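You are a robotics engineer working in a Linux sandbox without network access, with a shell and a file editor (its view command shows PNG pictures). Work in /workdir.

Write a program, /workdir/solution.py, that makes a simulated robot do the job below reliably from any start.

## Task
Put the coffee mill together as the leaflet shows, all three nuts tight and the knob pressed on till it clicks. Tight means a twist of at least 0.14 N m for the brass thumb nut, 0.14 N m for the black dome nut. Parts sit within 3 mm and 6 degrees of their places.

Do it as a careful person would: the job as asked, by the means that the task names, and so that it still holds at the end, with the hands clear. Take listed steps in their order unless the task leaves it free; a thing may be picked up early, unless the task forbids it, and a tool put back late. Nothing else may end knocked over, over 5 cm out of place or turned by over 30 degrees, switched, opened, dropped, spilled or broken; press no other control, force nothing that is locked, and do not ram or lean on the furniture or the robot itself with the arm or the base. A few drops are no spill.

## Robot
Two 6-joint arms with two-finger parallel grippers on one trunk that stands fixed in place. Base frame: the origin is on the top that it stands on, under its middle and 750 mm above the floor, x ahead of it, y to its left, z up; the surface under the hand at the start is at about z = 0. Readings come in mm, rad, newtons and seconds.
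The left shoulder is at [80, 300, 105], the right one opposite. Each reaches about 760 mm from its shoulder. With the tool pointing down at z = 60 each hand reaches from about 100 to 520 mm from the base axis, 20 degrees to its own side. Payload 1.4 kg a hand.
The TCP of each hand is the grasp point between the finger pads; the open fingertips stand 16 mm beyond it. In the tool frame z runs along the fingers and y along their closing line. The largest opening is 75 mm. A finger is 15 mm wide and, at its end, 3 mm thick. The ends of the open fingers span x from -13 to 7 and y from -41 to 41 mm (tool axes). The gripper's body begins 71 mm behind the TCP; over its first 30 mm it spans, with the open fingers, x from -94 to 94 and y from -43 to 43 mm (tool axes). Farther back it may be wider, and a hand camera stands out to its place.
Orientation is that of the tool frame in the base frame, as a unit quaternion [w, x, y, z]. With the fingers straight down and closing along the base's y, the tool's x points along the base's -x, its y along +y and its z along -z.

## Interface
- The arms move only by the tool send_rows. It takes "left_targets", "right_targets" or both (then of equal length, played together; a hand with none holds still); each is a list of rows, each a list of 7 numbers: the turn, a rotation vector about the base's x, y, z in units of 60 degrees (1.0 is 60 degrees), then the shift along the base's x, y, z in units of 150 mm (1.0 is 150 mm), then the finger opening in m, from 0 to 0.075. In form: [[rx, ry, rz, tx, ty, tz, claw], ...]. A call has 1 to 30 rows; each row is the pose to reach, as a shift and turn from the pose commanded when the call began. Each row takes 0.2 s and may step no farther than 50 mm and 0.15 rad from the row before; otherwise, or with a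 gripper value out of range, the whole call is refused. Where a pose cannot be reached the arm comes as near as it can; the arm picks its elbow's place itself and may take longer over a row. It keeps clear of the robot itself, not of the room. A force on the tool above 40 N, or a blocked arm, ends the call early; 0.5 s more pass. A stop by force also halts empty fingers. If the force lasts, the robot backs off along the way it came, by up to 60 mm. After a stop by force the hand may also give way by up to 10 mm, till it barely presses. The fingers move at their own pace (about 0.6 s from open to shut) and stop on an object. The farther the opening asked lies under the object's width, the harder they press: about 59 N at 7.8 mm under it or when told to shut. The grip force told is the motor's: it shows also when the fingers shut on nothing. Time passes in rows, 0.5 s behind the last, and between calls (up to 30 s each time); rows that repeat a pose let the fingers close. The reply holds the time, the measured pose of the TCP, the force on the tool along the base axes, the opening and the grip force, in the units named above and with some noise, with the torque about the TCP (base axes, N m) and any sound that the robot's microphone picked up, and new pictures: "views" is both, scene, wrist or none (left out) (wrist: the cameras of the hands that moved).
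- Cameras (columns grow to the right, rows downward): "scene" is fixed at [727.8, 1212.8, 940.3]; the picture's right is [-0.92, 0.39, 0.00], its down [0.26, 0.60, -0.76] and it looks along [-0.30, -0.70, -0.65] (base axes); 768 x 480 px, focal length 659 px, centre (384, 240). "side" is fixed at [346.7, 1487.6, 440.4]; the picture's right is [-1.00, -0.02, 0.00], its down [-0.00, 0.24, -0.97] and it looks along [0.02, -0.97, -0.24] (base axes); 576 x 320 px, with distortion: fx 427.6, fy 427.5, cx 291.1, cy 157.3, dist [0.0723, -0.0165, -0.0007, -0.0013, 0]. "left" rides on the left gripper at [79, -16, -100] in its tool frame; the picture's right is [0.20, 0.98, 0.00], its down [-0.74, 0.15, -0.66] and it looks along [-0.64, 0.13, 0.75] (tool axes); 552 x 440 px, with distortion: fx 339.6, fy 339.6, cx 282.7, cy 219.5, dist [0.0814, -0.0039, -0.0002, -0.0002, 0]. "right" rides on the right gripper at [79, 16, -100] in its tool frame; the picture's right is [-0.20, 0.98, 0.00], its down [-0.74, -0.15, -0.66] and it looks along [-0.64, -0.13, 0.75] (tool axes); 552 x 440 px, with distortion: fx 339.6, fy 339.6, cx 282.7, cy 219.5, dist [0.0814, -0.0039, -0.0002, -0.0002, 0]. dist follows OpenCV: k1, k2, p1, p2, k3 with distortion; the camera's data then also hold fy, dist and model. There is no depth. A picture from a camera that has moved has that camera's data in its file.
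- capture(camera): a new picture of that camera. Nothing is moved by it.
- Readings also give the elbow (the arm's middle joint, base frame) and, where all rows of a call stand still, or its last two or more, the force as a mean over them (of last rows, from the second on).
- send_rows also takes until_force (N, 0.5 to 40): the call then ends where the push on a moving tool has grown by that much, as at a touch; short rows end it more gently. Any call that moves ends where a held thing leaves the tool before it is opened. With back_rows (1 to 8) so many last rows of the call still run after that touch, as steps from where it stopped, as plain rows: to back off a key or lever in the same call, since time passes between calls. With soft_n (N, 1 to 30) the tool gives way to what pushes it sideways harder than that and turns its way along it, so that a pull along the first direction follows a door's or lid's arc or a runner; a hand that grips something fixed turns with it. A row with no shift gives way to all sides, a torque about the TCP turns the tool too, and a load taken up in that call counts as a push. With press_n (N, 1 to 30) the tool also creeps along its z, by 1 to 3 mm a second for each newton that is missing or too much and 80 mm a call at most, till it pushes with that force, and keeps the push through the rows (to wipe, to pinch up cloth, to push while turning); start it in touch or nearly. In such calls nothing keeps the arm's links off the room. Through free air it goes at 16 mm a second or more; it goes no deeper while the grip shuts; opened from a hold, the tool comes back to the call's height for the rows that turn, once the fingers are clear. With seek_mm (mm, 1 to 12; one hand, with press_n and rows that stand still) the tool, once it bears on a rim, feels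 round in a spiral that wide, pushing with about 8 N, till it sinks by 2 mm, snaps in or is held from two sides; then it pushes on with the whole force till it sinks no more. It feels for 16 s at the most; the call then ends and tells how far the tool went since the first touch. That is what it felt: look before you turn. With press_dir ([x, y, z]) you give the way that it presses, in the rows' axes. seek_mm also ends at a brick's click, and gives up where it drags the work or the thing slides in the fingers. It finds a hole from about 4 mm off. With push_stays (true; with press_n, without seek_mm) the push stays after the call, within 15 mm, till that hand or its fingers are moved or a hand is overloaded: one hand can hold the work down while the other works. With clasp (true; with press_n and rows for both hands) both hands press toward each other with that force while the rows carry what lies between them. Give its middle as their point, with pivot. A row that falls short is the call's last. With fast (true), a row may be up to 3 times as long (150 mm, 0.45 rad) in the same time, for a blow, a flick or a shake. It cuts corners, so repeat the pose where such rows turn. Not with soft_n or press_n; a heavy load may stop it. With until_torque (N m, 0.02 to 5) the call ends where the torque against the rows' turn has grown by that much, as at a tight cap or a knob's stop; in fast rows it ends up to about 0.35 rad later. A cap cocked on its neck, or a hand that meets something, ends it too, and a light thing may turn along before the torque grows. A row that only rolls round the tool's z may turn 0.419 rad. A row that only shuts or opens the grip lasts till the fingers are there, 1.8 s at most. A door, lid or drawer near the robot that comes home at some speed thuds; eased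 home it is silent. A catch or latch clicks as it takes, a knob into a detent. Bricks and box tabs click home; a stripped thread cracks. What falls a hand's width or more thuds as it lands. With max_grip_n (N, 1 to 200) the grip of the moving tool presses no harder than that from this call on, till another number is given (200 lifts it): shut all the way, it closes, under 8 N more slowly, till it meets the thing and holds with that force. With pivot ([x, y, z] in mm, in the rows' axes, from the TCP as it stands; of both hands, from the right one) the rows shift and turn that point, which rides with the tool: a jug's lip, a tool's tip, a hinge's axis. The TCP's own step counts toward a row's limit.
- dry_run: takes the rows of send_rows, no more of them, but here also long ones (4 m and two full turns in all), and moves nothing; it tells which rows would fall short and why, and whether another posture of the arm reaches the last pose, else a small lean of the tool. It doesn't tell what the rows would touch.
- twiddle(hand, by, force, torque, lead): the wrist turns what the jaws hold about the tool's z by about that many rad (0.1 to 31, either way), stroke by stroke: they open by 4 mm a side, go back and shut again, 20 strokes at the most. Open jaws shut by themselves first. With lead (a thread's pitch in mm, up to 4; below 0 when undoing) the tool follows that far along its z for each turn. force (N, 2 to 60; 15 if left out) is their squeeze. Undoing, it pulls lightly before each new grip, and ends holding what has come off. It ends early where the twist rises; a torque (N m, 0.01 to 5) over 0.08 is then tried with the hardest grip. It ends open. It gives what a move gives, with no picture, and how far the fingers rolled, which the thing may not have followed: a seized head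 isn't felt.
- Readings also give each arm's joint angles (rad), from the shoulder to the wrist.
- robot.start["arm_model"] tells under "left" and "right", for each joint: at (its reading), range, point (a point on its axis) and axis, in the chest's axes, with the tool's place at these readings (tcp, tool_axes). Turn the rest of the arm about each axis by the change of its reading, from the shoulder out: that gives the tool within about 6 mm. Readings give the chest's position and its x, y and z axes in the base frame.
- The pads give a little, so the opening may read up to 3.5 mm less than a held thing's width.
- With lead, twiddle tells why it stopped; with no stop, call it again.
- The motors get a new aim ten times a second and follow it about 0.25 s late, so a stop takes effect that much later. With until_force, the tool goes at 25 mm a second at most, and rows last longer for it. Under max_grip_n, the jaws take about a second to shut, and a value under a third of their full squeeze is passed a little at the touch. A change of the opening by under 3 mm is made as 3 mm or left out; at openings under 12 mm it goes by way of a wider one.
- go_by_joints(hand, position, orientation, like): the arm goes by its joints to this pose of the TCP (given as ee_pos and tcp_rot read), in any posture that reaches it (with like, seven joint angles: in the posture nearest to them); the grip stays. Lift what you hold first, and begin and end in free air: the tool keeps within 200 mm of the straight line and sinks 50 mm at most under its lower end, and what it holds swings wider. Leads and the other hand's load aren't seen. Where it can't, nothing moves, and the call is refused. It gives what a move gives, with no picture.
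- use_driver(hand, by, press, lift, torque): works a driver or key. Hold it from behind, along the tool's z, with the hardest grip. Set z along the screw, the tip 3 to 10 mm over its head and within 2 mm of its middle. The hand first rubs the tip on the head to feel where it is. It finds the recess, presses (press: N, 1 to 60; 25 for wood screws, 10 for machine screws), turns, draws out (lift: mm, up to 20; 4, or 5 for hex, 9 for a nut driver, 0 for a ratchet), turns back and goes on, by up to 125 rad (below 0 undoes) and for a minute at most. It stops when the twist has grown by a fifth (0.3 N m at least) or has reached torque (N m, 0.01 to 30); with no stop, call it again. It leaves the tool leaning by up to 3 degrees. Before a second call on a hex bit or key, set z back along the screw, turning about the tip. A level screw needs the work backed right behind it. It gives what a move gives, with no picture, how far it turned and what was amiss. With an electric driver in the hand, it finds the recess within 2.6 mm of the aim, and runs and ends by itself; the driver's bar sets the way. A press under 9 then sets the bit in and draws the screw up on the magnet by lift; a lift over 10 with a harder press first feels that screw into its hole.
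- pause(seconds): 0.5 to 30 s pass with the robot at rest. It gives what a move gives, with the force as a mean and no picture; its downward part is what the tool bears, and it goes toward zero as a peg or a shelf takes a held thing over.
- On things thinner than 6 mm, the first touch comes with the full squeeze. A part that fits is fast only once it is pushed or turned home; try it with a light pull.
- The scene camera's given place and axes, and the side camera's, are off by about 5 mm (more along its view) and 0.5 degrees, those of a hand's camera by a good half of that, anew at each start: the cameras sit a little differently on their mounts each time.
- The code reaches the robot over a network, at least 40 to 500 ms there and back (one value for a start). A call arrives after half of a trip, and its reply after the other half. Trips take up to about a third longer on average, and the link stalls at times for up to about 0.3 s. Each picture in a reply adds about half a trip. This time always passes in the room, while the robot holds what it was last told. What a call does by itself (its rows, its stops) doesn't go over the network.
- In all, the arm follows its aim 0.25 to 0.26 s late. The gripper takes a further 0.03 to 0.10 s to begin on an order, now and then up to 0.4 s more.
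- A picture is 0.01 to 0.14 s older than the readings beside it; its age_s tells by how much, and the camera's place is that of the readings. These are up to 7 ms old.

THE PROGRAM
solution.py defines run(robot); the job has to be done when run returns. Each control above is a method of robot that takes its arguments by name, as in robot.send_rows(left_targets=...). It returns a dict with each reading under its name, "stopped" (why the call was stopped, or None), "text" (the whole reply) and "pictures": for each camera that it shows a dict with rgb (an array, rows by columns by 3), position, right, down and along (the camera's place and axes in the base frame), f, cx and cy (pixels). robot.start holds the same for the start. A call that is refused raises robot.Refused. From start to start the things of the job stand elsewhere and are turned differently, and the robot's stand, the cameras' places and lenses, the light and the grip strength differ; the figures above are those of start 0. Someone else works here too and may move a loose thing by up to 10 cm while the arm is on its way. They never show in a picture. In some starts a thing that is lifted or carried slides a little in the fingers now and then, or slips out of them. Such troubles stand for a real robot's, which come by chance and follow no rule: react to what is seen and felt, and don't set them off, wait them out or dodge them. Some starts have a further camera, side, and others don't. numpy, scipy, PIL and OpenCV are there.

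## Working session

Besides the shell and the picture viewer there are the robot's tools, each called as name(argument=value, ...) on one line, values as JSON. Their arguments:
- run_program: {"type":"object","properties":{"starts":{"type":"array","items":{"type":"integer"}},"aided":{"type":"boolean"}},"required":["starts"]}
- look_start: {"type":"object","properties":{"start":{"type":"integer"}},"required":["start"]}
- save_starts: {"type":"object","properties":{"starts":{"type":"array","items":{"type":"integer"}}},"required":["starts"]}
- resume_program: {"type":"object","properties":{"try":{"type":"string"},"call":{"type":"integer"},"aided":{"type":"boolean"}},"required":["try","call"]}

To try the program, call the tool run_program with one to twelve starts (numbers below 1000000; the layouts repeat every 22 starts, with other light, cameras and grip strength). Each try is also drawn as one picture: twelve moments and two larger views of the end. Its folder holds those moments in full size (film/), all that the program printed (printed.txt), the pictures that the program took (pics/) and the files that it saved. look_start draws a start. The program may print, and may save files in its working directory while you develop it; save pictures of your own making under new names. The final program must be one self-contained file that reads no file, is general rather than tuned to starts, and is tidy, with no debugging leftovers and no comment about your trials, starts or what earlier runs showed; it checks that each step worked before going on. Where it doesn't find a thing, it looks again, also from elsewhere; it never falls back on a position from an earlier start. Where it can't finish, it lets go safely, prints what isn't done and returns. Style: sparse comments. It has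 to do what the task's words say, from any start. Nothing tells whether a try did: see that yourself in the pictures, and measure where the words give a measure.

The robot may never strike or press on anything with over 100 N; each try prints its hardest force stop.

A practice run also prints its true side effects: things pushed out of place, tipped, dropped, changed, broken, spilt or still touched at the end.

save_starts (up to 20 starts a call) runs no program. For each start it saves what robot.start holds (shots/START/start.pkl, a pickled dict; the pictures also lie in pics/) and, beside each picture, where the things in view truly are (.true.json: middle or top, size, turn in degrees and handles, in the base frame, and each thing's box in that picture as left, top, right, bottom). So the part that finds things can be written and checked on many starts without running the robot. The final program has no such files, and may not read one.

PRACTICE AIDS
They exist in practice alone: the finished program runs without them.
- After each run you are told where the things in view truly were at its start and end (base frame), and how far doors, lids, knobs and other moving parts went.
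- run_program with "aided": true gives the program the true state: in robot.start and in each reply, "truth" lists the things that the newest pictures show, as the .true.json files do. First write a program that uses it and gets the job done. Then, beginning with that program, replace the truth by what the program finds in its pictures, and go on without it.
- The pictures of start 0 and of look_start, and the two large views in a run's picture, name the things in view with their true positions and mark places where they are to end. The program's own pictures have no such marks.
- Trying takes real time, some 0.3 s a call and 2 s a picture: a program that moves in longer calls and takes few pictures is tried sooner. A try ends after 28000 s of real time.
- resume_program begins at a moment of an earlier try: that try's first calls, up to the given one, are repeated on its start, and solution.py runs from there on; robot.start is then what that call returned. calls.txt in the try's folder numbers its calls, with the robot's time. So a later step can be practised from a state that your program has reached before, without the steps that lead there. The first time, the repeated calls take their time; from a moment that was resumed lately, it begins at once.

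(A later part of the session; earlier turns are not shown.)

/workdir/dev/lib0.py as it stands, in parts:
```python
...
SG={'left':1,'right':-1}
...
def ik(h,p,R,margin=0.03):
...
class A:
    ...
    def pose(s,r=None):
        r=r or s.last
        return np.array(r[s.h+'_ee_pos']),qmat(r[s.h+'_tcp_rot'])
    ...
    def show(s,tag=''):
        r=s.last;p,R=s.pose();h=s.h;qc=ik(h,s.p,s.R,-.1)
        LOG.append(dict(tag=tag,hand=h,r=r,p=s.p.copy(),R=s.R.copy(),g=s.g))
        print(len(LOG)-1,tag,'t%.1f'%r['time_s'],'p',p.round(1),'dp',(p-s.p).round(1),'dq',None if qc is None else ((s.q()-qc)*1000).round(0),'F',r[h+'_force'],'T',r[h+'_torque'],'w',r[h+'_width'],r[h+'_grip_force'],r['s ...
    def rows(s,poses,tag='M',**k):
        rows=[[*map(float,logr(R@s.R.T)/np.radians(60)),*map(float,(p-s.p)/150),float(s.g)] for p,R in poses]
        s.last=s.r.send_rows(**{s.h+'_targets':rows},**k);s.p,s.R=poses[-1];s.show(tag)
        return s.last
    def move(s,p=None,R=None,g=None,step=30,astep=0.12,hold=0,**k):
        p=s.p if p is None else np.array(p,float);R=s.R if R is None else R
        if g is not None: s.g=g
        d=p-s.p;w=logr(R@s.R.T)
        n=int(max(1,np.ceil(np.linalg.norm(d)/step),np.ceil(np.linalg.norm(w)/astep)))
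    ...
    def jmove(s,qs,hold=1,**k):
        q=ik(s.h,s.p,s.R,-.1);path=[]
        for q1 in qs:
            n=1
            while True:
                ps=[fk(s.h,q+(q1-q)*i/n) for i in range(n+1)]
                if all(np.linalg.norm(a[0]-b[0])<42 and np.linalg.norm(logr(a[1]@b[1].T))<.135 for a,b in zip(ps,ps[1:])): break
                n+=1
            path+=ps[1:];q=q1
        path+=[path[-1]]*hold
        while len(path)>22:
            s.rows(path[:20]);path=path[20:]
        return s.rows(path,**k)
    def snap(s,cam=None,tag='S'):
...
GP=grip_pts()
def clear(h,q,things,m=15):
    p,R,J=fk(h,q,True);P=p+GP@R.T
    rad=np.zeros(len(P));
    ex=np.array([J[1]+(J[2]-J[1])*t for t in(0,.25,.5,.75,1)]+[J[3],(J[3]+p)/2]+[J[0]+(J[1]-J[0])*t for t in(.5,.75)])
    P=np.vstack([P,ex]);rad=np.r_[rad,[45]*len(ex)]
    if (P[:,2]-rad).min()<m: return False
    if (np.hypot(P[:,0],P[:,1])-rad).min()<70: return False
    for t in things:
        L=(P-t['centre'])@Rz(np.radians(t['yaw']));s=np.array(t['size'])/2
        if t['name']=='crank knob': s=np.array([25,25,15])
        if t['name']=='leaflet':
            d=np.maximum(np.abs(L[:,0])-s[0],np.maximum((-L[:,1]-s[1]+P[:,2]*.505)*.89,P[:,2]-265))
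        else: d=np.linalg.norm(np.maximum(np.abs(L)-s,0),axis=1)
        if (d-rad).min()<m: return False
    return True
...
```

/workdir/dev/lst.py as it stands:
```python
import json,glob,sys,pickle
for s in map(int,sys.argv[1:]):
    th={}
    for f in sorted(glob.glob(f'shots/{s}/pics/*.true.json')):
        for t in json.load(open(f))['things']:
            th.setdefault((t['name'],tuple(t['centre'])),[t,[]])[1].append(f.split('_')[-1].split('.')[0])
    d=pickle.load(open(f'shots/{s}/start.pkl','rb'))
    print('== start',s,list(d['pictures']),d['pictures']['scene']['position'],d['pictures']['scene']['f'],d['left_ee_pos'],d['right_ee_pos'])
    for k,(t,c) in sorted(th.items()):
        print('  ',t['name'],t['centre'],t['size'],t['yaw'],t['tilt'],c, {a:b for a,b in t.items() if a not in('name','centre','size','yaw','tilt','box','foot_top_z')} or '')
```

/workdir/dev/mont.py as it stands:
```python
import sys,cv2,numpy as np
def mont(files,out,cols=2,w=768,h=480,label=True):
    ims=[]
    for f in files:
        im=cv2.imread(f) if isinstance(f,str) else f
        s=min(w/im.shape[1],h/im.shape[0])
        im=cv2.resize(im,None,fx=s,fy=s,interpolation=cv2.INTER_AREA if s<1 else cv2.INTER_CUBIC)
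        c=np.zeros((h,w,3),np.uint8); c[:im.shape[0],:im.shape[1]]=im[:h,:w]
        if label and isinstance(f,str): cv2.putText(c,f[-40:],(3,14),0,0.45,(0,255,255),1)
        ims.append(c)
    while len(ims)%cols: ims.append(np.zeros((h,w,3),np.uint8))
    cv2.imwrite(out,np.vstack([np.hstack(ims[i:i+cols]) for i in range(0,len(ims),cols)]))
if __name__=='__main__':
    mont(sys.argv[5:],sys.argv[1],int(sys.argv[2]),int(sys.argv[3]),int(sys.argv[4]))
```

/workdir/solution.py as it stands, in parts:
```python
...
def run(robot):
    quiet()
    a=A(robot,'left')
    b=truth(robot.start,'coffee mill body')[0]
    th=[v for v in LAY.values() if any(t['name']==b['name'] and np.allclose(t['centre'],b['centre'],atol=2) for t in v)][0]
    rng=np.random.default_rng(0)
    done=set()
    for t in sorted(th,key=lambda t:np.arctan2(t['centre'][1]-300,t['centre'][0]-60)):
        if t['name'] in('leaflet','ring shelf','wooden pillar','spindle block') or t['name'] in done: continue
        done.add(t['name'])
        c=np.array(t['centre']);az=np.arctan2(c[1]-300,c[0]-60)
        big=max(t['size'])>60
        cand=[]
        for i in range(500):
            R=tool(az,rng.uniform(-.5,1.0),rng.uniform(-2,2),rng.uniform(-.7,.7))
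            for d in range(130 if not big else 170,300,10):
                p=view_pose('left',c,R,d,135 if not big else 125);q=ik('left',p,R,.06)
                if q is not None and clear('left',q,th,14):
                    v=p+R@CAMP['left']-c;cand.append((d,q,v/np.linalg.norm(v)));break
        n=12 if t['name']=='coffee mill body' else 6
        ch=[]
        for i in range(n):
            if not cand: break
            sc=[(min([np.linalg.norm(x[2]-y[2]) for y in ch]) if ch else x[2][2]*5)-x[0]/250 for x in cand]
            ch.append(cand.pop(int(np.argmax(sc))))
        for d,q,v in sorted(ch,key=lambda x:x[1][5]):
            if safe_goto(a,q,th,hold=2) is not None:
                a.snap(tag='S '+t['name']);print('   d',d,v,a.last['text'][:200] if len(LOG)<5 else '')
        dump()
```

```bash
cd /workdir; grep -v '^   d' runs/007_start7/log.txt | grep ' M ' | cut -c1-150 | head -24; grep '^   d' runs/007_start7/log.txt | head -2; python3 - <<'E'
import cv2,glob,sys,pickle
sys.path.insert(0,'dev')
from mont import mont
L=pickle.load(open('runs/007_start7/log.pkl','rb'))
ims=[];names=[]
for i,e in enumerate(L):
    if e['tag'][0]=='S':
        im=e['r']['pictures']['left']['rgb'][::-1,::-1,::-1].copy()
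        ims.append((e['tag'],i,im))
print([(a[2:],b) for a,b,c in ims])
def lab(im,i): 
    im=im.copy();cv2.putText(im,str(i),(3,14),0,.5,(0,255,255),1);return im
small=[lab(im[215:395,186:366],i) for n,i,im in ims if n[2:] in('black dome nut','brass thumb nut','crank knob','grind wheel','ring burr')]
mont(small,'view/a.png',6,320,320)
big=[lab(im[140:440,110:440],i) for n,i,im in ims if n[2:] not in('black dome nut','brass thumb nut','crank knob','grind wheel','ring burr')]
mont(big,'view/b.png',5,396,360)
E
```

```text
0 M t5.0 p [263.1 -66.8 109.3] dp [ 0.4  1.8 -0.2] dq [ 1. -6. 10. -4.  4.  2.] F [-2.2, 4.2, -1.9] T [0.01, -0.01, 0.05] w 75.1 0.0 
1 M t6.6 p [220.  -85.2  58.1] dp [0.1 0.9 2.5] dq [ -1. -18.  18. -14.   8.   3.] F [0.1, 0.0, 1.2] T [0.03, -0.01, -0.03] w 75.1 0.0 
3 M t8.9 p [192.5 -84.   58.2] dp [ 0.5 -0.4 -1.3] dq [ 3.  4.  1. -3. -6. -0.] F [1.1, -2.0, 0.7] T [0.02, 0.0, -0.01] w 75.1 0.0 
5 M t11.7 p [188.9 -47.1  48. ] dp [1.8 1.1 0.9] dq [ 7. -3. -7. 15. -2. -6.] F [1.4, -1.3, -0.1] T [0.02, -0.02, 0.05] w 75.1 0.0 
7 M t16.9 p [224.5 -87.   54. ] dp [0.4 1.2 0.2] dq [ 0. -3.  3.  0.  6. -5.] F [-1.5, 1.4, -0.6] T [-0.03, -0.04, -0.04] w 75.1 0.1 
9 M t19.5 p [185.7 -96.3  57.3] dp [-0.  -1.1 -2.3] dq [ 1.  8. -4. -2. -4. -3.] F [0.7, -2.7, -0.1] T [0.03, 0.02, -0.04] w 75.1 0.0 
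11 M t22.6 p [186.8  49.   38.4] dp [ 1.5  0.5 -2.1] dq [ 5. 10. -2. -2.  1. -2.] F [1.2, -1.1, 0.7] T [0.04, -0.01, 0.02] w 75.1 0.0 
13 M t25.2 p [172.6  17.8  46.7] dp [ 0.8 -0.9  0.4] dq [ 4. -3.  1. -6. -4. -9.] F [-0.7, 1.4, -0.1] T [-0.05, 0.06, -0.03] w 75.1 0.1 
15 M t28.8 p [157.9 166.3 107.8] dp [-0.6 -1.4  0.7] dq [-11.  -7.  -2.  -3.   3.  10.] F [0.8, -0.9, 0.6] T [0.0, -0.01, 0.01] w 75.1 0.2 
17 M t33.4 p [ 64.6 169.1 150.1] dp [-44.6 -19.3  50.1] dq [  18.  210. -246.  -54. -178.  -22.] F [1.6, -2.5, 1.9] T [0.01, 0.06, -0.11] w 75.1 0.1 
19 M t35.3 p [ 55.3 153.1 150.7] dp [-42.5 -18.7  47.8] dq [-145.    8. -219.   64.  -60.  -16.] F [0.7, 0.5, -0.9] T [0.01, -0.03, -0.03] w 75.1 0.1 
21 M t36.5 p [ 57.9 151.7 151.4] dp [-50.4  -3.4  38.9] dq [-575. -141.  -42.  100.  191.  -14.] F [-0.4, 0.2, -1.2] T [-0.01, -0.04, -0.01] w 75.1 0.
23 M t41.3 p [163.6 103.5 142.5] dp [-148.4   -4.2   96.1] dq [-221. -543.  270.   80. -325.  305.] F [-2.5, 3.3, -2.2] T [-0.01, -0.06, 0.07] w 75.1 
25 M t45.7 p [150.6 147.5 144.5] dp [-147.6   -4.5   96.2] dq [-582. -975.  113.  452.  379.  569.] F [-0.2, -1.5, 0.5] T [0.02, 0.02, -0.01] w 75.1 0
27 M t48.5 p [148.7  84.9 177.3] dp [-135.6  -36.1  131.2] dq [-647. -265. -260.  726.   85.  663.] F [3.5, 1.9, -1.1] T [0.25, -0.06, -0.19] w 75.1 0
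29 M t50.2 p [162.6  40.8 217.6] dp [-148.7  -91.   171. ] dq [-909. -552.    6.  107.  501.  121.] F [1.2, -0.4, 1.0] T [0.3, -0.04, -0.24] w 75.1 0.
31 M t53.7 p [156.9 166.5 298.6] dp [ -88.8 -242.   159.5] dq [-636. -340. -226.  270. -488. 1410.] F [0.8, -2.2, 1.2] T [0.05, -0.06, 0.09] w 75.1 0.
32 M t54.5 p [156.5 166.7 298.3] dp [ -64.3 -222.3  185.7] dq [-926. -106. -535.  248. -190. 2082.] F [0.2, -2.3, -0.7] T [0.11, 0.0, 0.09] w 75.1 0.1
34 M t55.5 p [157.  164.9 299.7] dp [-143.2 -197.2  164.8] dq [ -99. -638.   19.   67. -862. 1798.] F [0.1, 2.2, 0.3] T [0.03, 0.01, -0.04] w 75.1 0.0
36 M t57.4 p [156.1 122.  301.2] dp [-143.2 -199.1  166.9] dq [-494. -448. -376.   62. -500. 1878.] F [0.3, 1.0, -2.3] T [0.0, -0.02, -0.09] w 75.1 0.
38 M t59.5 p [140.2 153.  293.6] dp [-140.8 -214.5  161. ] dq [-1937.  -801.    23.   122.  1011.  2778.] F [1.0, -0.1, -1.8] T [-0.06, -0.02, -0.04] 
40 M t60.5 p [140.2 153.4 293.3] dp [-120.4 -178.6  163.7] dq [-1775.  -440.  -275.   395.   743.  1778.] F [1.1, -1.2, -1.8] T [-0.11, -0.04, -0.01] 
42 M t63.6 p [ 82.8  80.9 289.4] dp [-110.8 -238.9  184.9] dq [ -366.   401. -1190.   168.  -614.   720.] F [1.8, 1.7, -2.1] T [-0.01, 0.02, -0.03] w 
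44 M t67.0 p [161.6  39.8 330.2] dp [-136.6 -304.3  202.5] dq [-1718.  -609.   -41.  -195.   667.  1594.] F [1.3, -0.8, 0.8] T [0.14, -0.08, -0.2] w 7
   d 170 [0.65 0.53 0.53] taken
   d 170 [0.06 0.7  0.71] 
[('hopper lid', 2), ('hopper lid', 4), ('hopper lid', 6), ('hopper lid', 8), ('hopper lid', 10), ('grind wheel', 12), ('grind wheel', 14), ('burr spindle', 16), ('burr spindle', 18), ('burr spindle', 20), ('burr spindle', 22), ('ring burr', 24), ('ring burr', 26), ('ring burr', 28), ('ring burr', 30), ('coffee mill body', 33), ('coffee mill body', 35), ('coffee mill body', 37), ('coffee mill body', 39), ('coffee mill body', 41), ('coffee mill body', 43), ('coffee mill body', 45), ('coffee mill body', 47), ('coffee mill body', 49), ('coffee mill body', 51), ('coffee mill body', 53), ('brass thumb nut', 56), ('brass thumb nut', 58), ('brass thumb nut', 60), ('brass thumb nut', 62), ('brass thumb nut', 64), ('brass thumb nut', 66), ('crank knob', 69), ('crank knob', 71), ('crank knob', 73), ('crank knob', 75), ('crank knob', 77), ('crank knob', 79), ('grounds drawer', 82), ('grounds drawer', 84), ('grounds drawer', 86), ('grounds drawer', 88), ('copper hopper', 90), ('copper hopper', 92), ('copper hopper', 94), ('copper hopper', 96), ('copper hopper', 98), ('copper hopper', 100)]
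```

View /workdir/view/a.png

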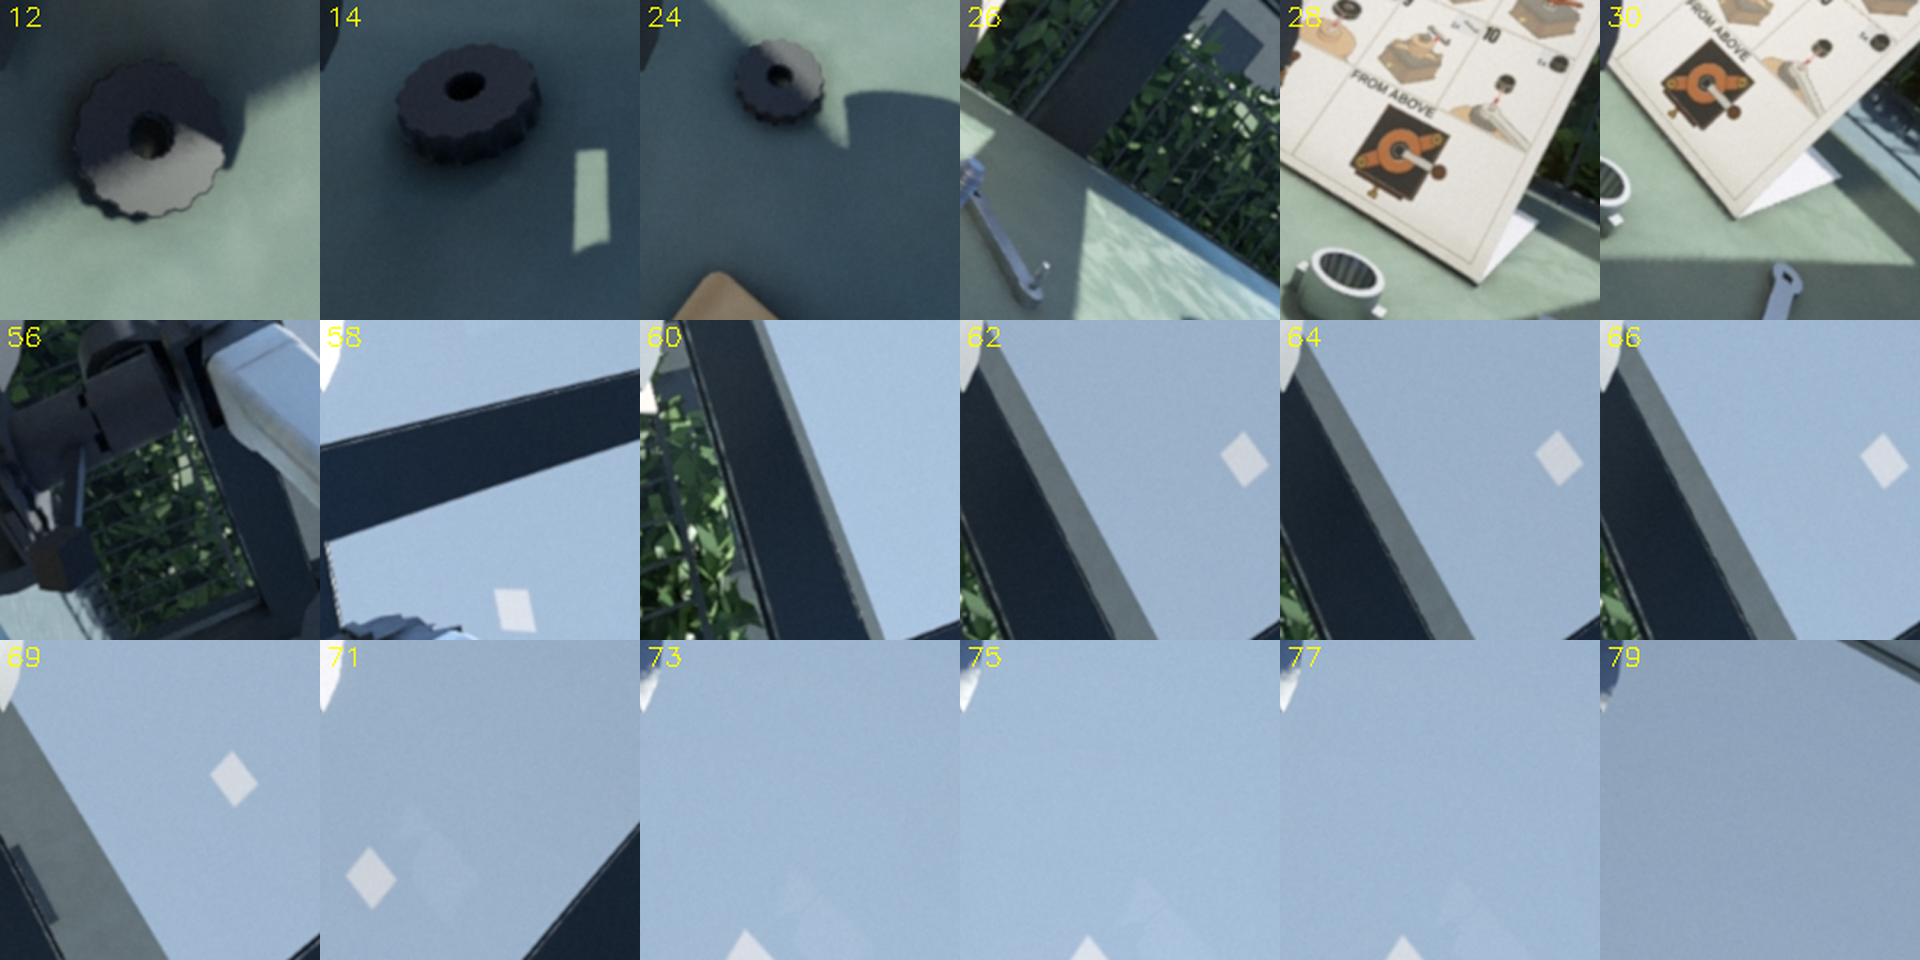

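View /workdir/view/b.png

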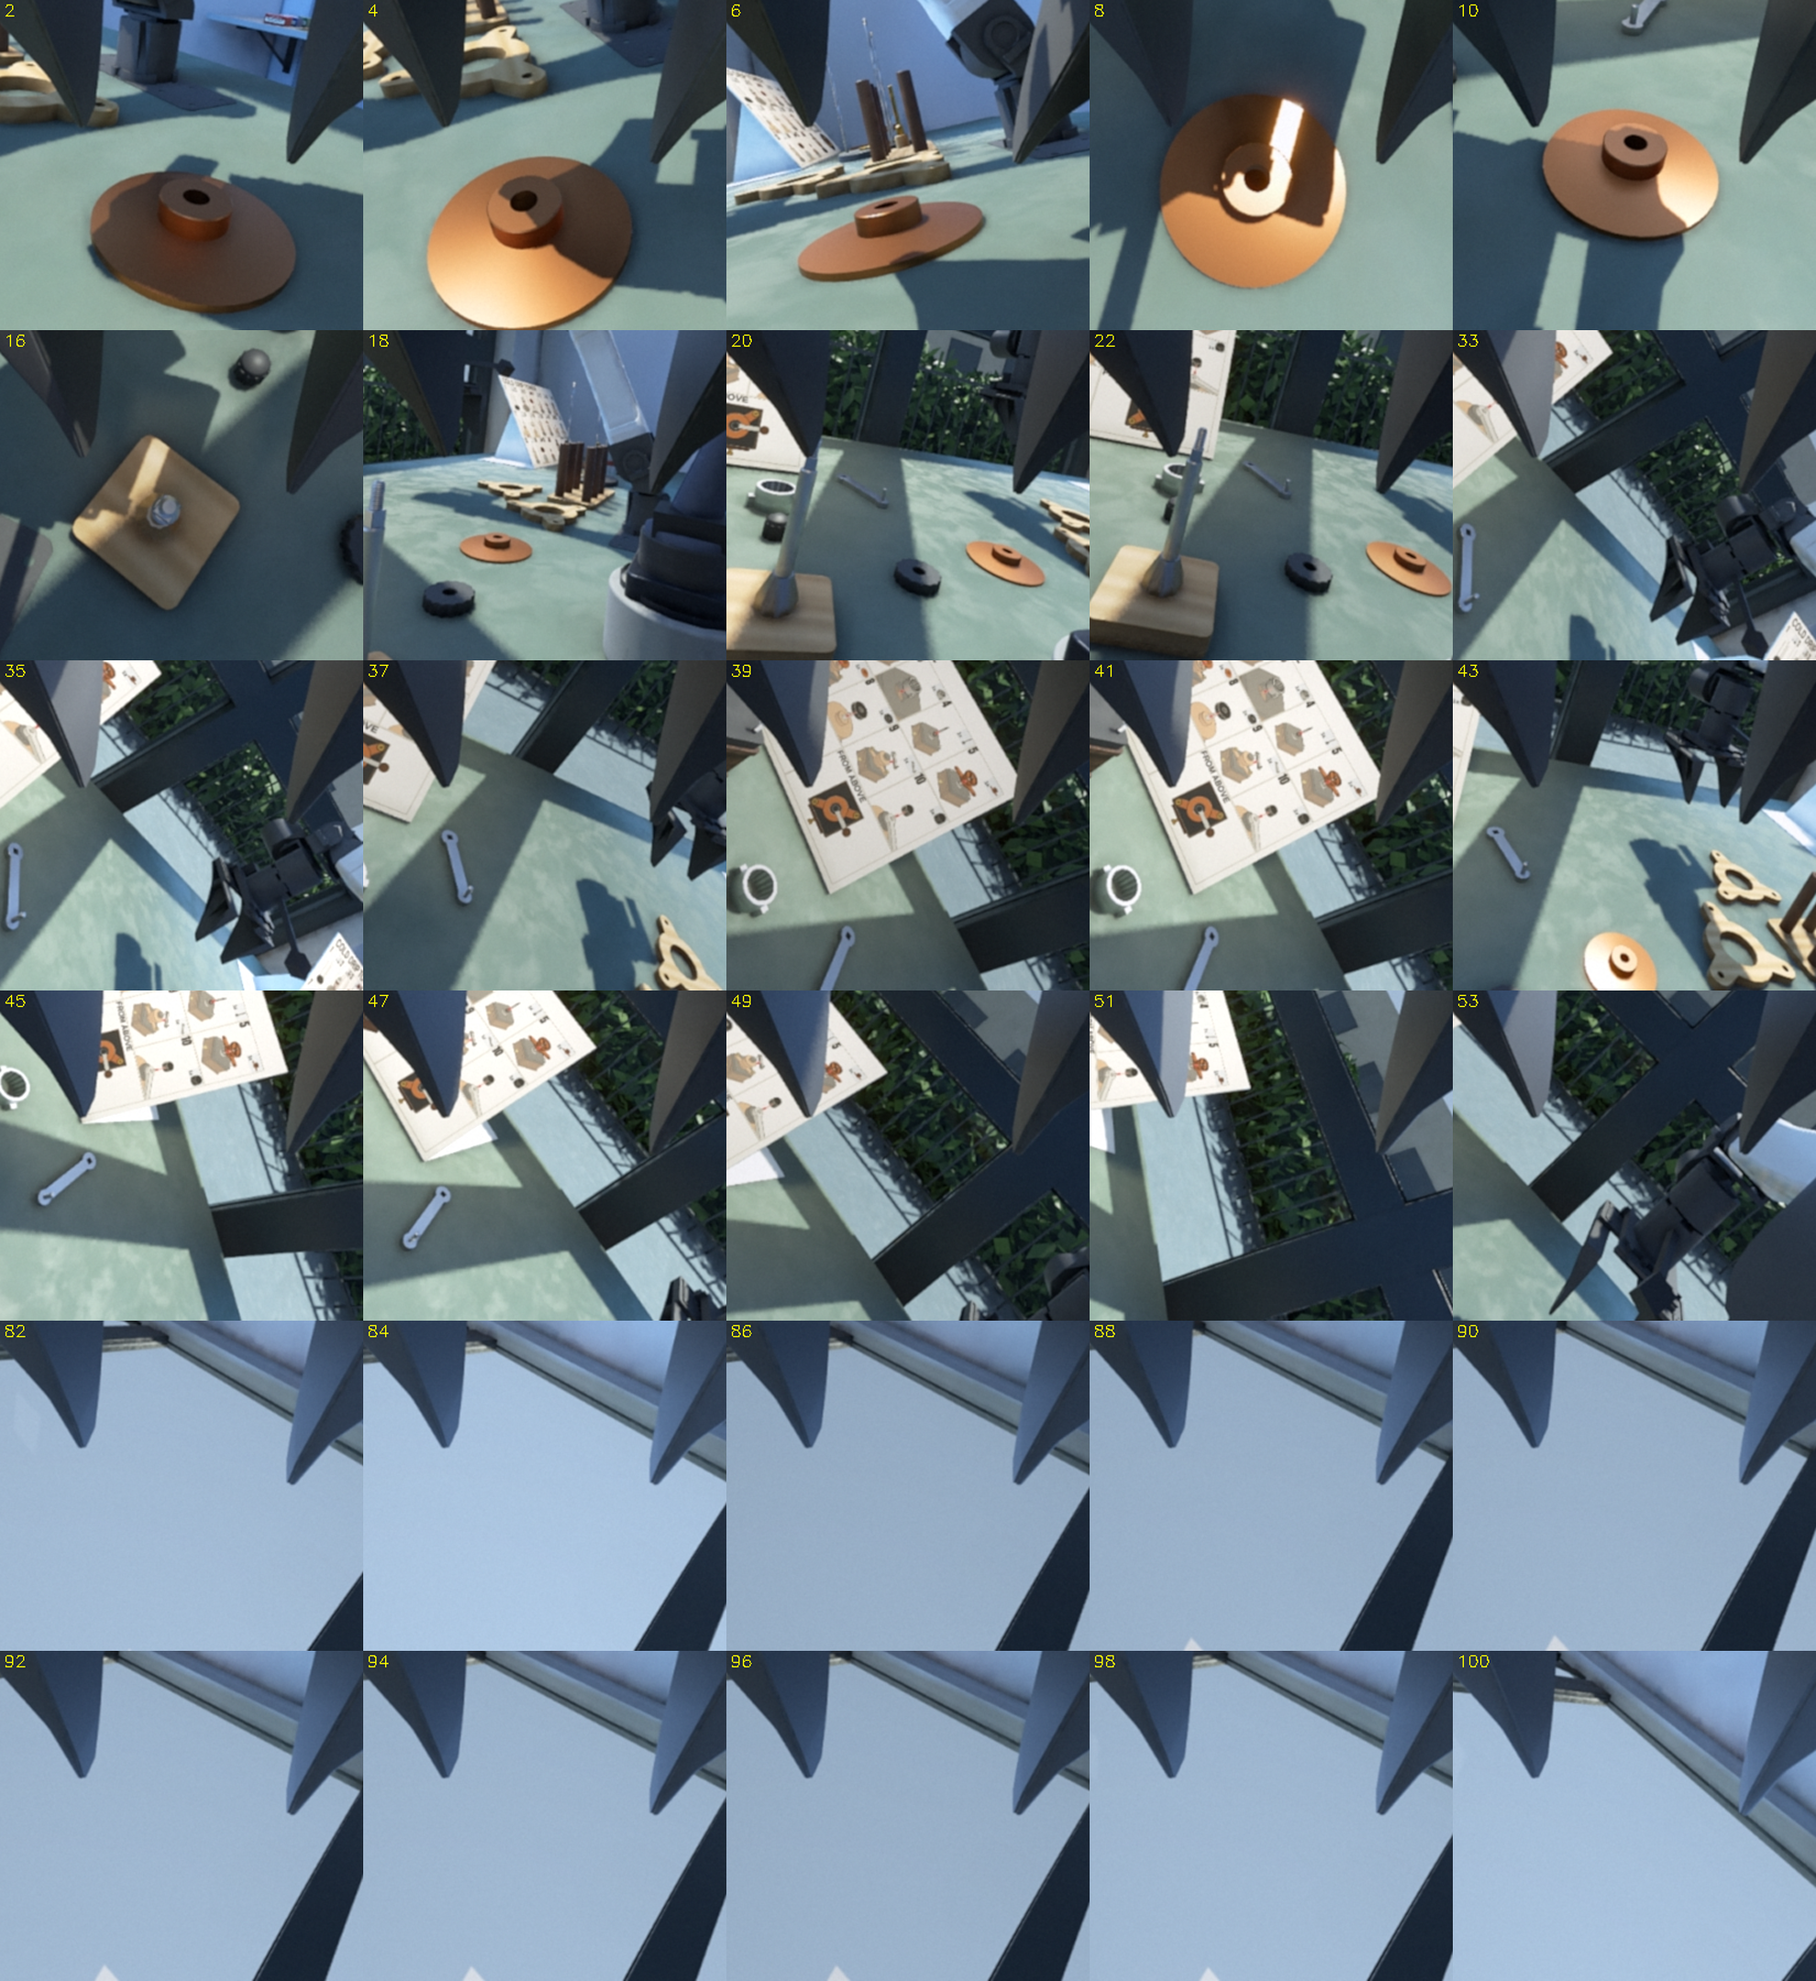

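```bash
cd /workdir; python3 - <<'E'
import cv2,glob,sys,pickle
sys.path.insert(0,'dev')
from lib0 import *
L=pickle.load(open('runs/007_start7/log.pkl','rb'))
for i in (17,19,23):
    e=L[i];print(i,e['r']['stopped'],[k for k in e['r'] if k not in L[15]['r']]);print('\n'.join(l for l in e['r']['text'].split('\n') if not l.startswith(('right','chest','left_f','left_t','left_w','left_g'))));print(ik('left',e['p'],e['R']),e['p'])
E
cat runs/007_start7/pics/*left.json | head -c 400; ls runs/007_start7/pics | head -12
```

```text
17 None ['left hand out of reach, approached as far as the arm can']
time_s: 33.4
left_ee_pos: [64.6, 169.1, 150.1]
left_joint angles: [2.241, -1.037, 0.0, 2.367, 1.278, 2.269, 0.712]
left_elbow: [189.3, 463.1, 239.1]
left hand out of reach, approached as far as the arm can: row 19 (row 19: the arm would meet the robot's body; short by 33.0 mm and 0.087 rad)
left joints allow a turn about the tool's z of: [0.0, -1.047]
[-2.26 -1.25  2.61  1.33  0.88  0.73] [109.2  188.37 100.04]
19 None ['left hand out of reach, approached as far as the arm can']
time_s: 35.3
left_ee_pos: [55.3, 153.1, 150.7]
left_joint angles: [2.264, -0.654, 0.0, 2.241, 1.525, 2.381, 1.669]
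left_elbow: [149.9, 408.0, 314.2]
left hand out of reach, approached as far as the arm can: row 6 (row 6: joint 4 at its end (1 is at the shoulder); short by 1.0 mm and 0.07 rad)
left joints allow a turn about the tool's z of: [1.396, 0.0]
[-2.12 -0.66  2.46  1.46  0.87  1.68] [ 97.75 171.8  102.95]
23 None ['left hand out of reach, approached as far as the arm can']
time_s: 41.3
left_ee_pos: [163.6, 103.5, 142.5]
left_joint angles: [1.066, 0.129, 0.0, 1.662, 1.529, 1.466, -0.305]
left_elbow: [86.0, 252.8, 367.0]
left hand out of reach, approached as far as the arm can: row 11 (row 11: joint 4 at its end (1 is at the shoulder); short by 3.0 mm and 0.017 rad)
left joints allow a turn about the tool's z of: [0.698, -1.571]
[-0.85  0.67  1.39  1.45  0.22 -0.61] [311.99 107.65  46.38]
{"position": [318.4, 280.3, 215.1], "right": [-0.2031, 0.9792, 0.0022], "down": [0.7638, 0.1571, 0.626], "along": [0.6126, 0.1288, -0.7799], "f": 339.6, "cx": 282.7, "cy": 219.5, "fy": 339.6, "dist": [0.0814, -0.0039, -0.0002, -0.0002, 0], "model": "radial", "age_s": 0.037}{"position": [307.9, -3.5, 100.3], "right": [0.717, -0.6721, -0.1846], "down": [-0.0775, -0.3401, 0.9372], "along": [-0.6927, 000_left.json
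000_left.png
000_right.json
000_right.png
000_scene.json
000_scene.png
000_side.json
000_side.png
004_left.json
004_left.png
006_left.json
006_left.png
```

```bash
cd /workdir; python3 - <<'E'
s=open('dev/lib0.py').read()
s=s.replace("s.p,s.R=poses[-1];s.show(tag)\n","s.p,s.R=poses[-1];s.show(tag)\n        s.short=bool(s.last['stopped']) or 'out of reach' in s.last['text']\n        if s.short:\n            print('   SHORT',[l for l in s.last['text'].split('\\n') if 'reach' in l or 'stop' in l]);s.p,s.R=s.pose()\n")
s=s.replace("s.rows(path[:20]);path=path[20:]","s.rows(path[:20]);path=path[20:]\n            if s.short: return None")
s=s.replace("    if (P[:,2]-rad).min()<m: return False\n","    if (P[:,2]-rad).min()<m: return False\n    if np.hypot(P[:len(GP),0]-60,P[:len(GP),1]-300*SG[h]).min()<75: return False\n")
open('dev/lib0.py','w').write(s)
s=open('solution.py').read()
s=s.replace("('leaflet','ring shelf','wooden pillar','spindle block')","('leaflet','ring shelf','wooden pillar','spindle block','hopper lid')")
s=s.replace("n=12 if t['name']=='coffee mill body' else 6","n=16 if t['name']=='coffee mill body' else 6")
open('solution.py','w').write(s)
E
python3 dev/lst.py 11 33| cut -c1-70 | sort -u
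```

```text
   black dome nut [411.0, 129.0, 10.0] [22.0, 22.0, 20.0] -140.0 0 ['l
   brass thumb nut [260.0, 717.0, 8.0] [22.0, 22.0, 15.0] 145.0 0 ['le
   brass thumb nut [405.0, 570.0, 8.0] [22.0, 22.0, 15.0] 129.0 0 ['le
   burr spindle [263.0, 193.0, 63.0] [25.0, 25.0, 113.0] -121.0 0 ['le
   coffee mill body [225.0, 406.0, 47.0] [140.0, 138.0, 93.0] 158.0 0 
   copper hopper [68.0, 748.0, 23.0] [127.0, 127.0, 46.0] 117.0 0 ['le
   crank knob [334.0, 792.0, 13.0] [29.0, 29.0, 40.0] -171.0 81 ['left
   grind wheel [80.0, 472.0, 5.0] [40.0, 40.0, 10.0] -178.0 0 ['left',
   grounds drawer [280.0, 586.0, 21.0] [104.0, 136.0, 42.0] 89.0 0 ['l
   hopper lid [162.0, 23.0, 7.0] [82.0, 82.0, 14.0] 65.0 0 ['left', 'r
   leaflet [561.0, 344.0, 133.0] [420.0, 193.0, 265.0] -92.0 0 ['left'
   ring burr [304.0, 54.0, 11.0] [53.0, 42.0, 22.0] 105.0 0 ['left', '
   ring shelf [341.0, -270.0, 6.0] [133.0, 119.0, 12.0] -90.0 0 ['left
   steel crank [370.0, 376.0, 12.0] [106.0, 24.0, 24.0] -106.0 0 ['lef
   wooden pillar [228.0, -280.0, 60.0] [18.0, 18.0, 100.0] -90.0 0 ['l
   wooden pillar [228.0, -330.0, 60.0] [18.0, 18.0, 100.0] -90.0 0 ['l
== start 11 ['scene', 'right', 'left', 'side'] [-111.2  989.9  943.1] 
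== start 33 ['scene', 'right', 'left', 'side'] [-164.7 1329.2 1087. ] 
```

run_program(starts=[11], aided=true)

```text
start 11: the program ran to its end; ended at 281 s after 146 calls; force stops 0; side effects: none; picture: runs/008_start11/film.png
truly, at the start (base frame, mm): coffee mill body middle [225.0, 406.0, 47.0], turned 158.0 degrees; grounds drawer middle [280.0, 586.0, 21.0], turned 89.0 degrees; ring burr middle [304.0, 54.0, 11.0], turned 105.0 degrees; burr spindle middle [263.0, 193.0, 63.0], turned -121.0 degrees; copper hopper middle [68.0, 748.0, 23.0], turned 117.0 degrees; hopper lid middle [162.0, 23.0, 7.0], turned 65.0 degrees; grind wheel middle [80.0, 472.0, 5.0], turned -178.0 degrees; steel crank middle [370.0, 376.0, 12.0], turned -106.0 degrees; brass thumb nut middle [260.0, 717.0, 8.0], turned 145.0 degrees; brass thumb nut middle [405.0, 570.0, 8.0], turned 129.0 degrees; black dome nut middle [411.0, 129.0, 10.0], turned -140.0 degrees; crank knob middle [334.0, 792.0, 13.0], turned -171.0 degrees; ring shelf middle [341.0, -270.0, 6.0], turned -90.0 degrees; leaflet middle [561.0, 344.0, 133.0], turned -92.0 degrees; wooden pillar middle [228.0, -280.0, 60.0], turned -90.0 degrees; wooden pillar middle [228.0, -330.0, 60.0], turned -90.0 degrees
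truly, at the end (base frame, mm): coffee mill body middle [225.0, 406.0, 47.0], turned 158.0 degrees; grounds drawer middle [280.0, 586.0, 21.0], turned 89.0 degrees; ring burr middle [304.0, 54.0, 11.0], turned 105.0 degrees; burr spindle middle [263.0, 193.0, 63.0], turned -121.0 degrees; copper hopper middle [68.0, 748.0, 23.0], turned 117.0 degrees; hopper lid middle [162.0, 23.0, 7.0], turned 65.0 degrees; grind wheel middle [80.0, 472.0, 5.0], turned -178.0 degrees; steel crank middle [370.0, 376.0, 12.0], turned -106.0 degrees; brass thumb nut middle [260.0, 717.0, 8.0], turned 145.0 degrees; brass thumb nut middle [405.0, 570.0, 8.0], turned 129.0 degrees; black dome nut middle [411.0, 129.0, 10.0], turned -140.0 degrees; crank knob middle [334.0, 792.0, 13.0], turned -171.0 degrees; ring shelf middle [341.0, -270.0, 6.0], turned -90.0 degrees; wooden pillar middle [228.0, -280.0, 60.0], turned -90.0 degrees; wooden pillar middle [228.0, -330.0, 60.0], turned -90.0 degrees; wooden pillar middle [228.0, -380.0, 60.0], turned -90.0 degrees
```

```bash
cd /workdir; grep -E 'SHORT|no path' runs/008_start11/log.txt | cut -c1-200; python3 - <<'E'
import cv2,glob,sys,pickle
sys.path.insert(0,'dev')
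from mont import mont
L=pickle.load(open('runs/008_start11/log.pkl','rb'))
ims=[];names=[]
for i,e in enumerate(L):
    if e['tag'][0]=='S':
        im=e['r']['pictures']['left']['rgb'][::-1,::-1,::-1].copy()
        ims.append((e['tag'],i,im))
d={}
for a,b,c in ims: d.setdefault(a[2:],[]).append(b)
print(d)
def lab(im,i): 
    im=im.copy();cv2.putText(im,str(i),(3,14),0,.5,(0,255,255),1);return im
small=[lab(im[235:395,196:356],i) for n,i,im in ims if n[2:] in('black dome nut','brass thumb nut','crank knob','grind wheel','ring burr')]
mont(small,'view/a.png',6,256,256)
big=[lab(im[170:440,126:426],i) for n,i,im in ims if n[2:] in('steel crank','burr spindle','copper hopper','grounds drawer')]
mont(big,'view/b.png',6,300,270)
big=[lab(im[140:440,106:446],i) for n,i,im in ims if n[2:] in('coffee mill body',)]
mont(big,'view/c.png',4,340,300)
E
```

```text
no path
no path
   SHORT ["left hand out of reach, approached as far as the arm can: row 6 (row 6: the arm would meet the robot's body; short by 2.0 mm and 0.122 rad)"]
{'ring burr': [2, 4, 6, 8, 10, 12], 'burr spindle': [15, 17, 19, 21], 'black dome nut': [24, 26, 28, 30, 32, 34], 'steel crank': [37, 39, 41, 43, 45, 47], 'coffee mill body': [50, 52, 54, 56, 58, 60, 62, 64, 66, 68, 70, 72, 74, 76, 78, 80], 'brass thumb nut': [83, 85, 87, 89, 91, 93], 'grounds drawer': [96, 98, 100, 102, 104, 106], 'crank knob': [109, 111, 113, 115, 117, 119], 'grind wheel': [122, 124, 126, 128, 130, 132], 'copper hopper': [135, 137, 139, 141, 143, 145]}
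```

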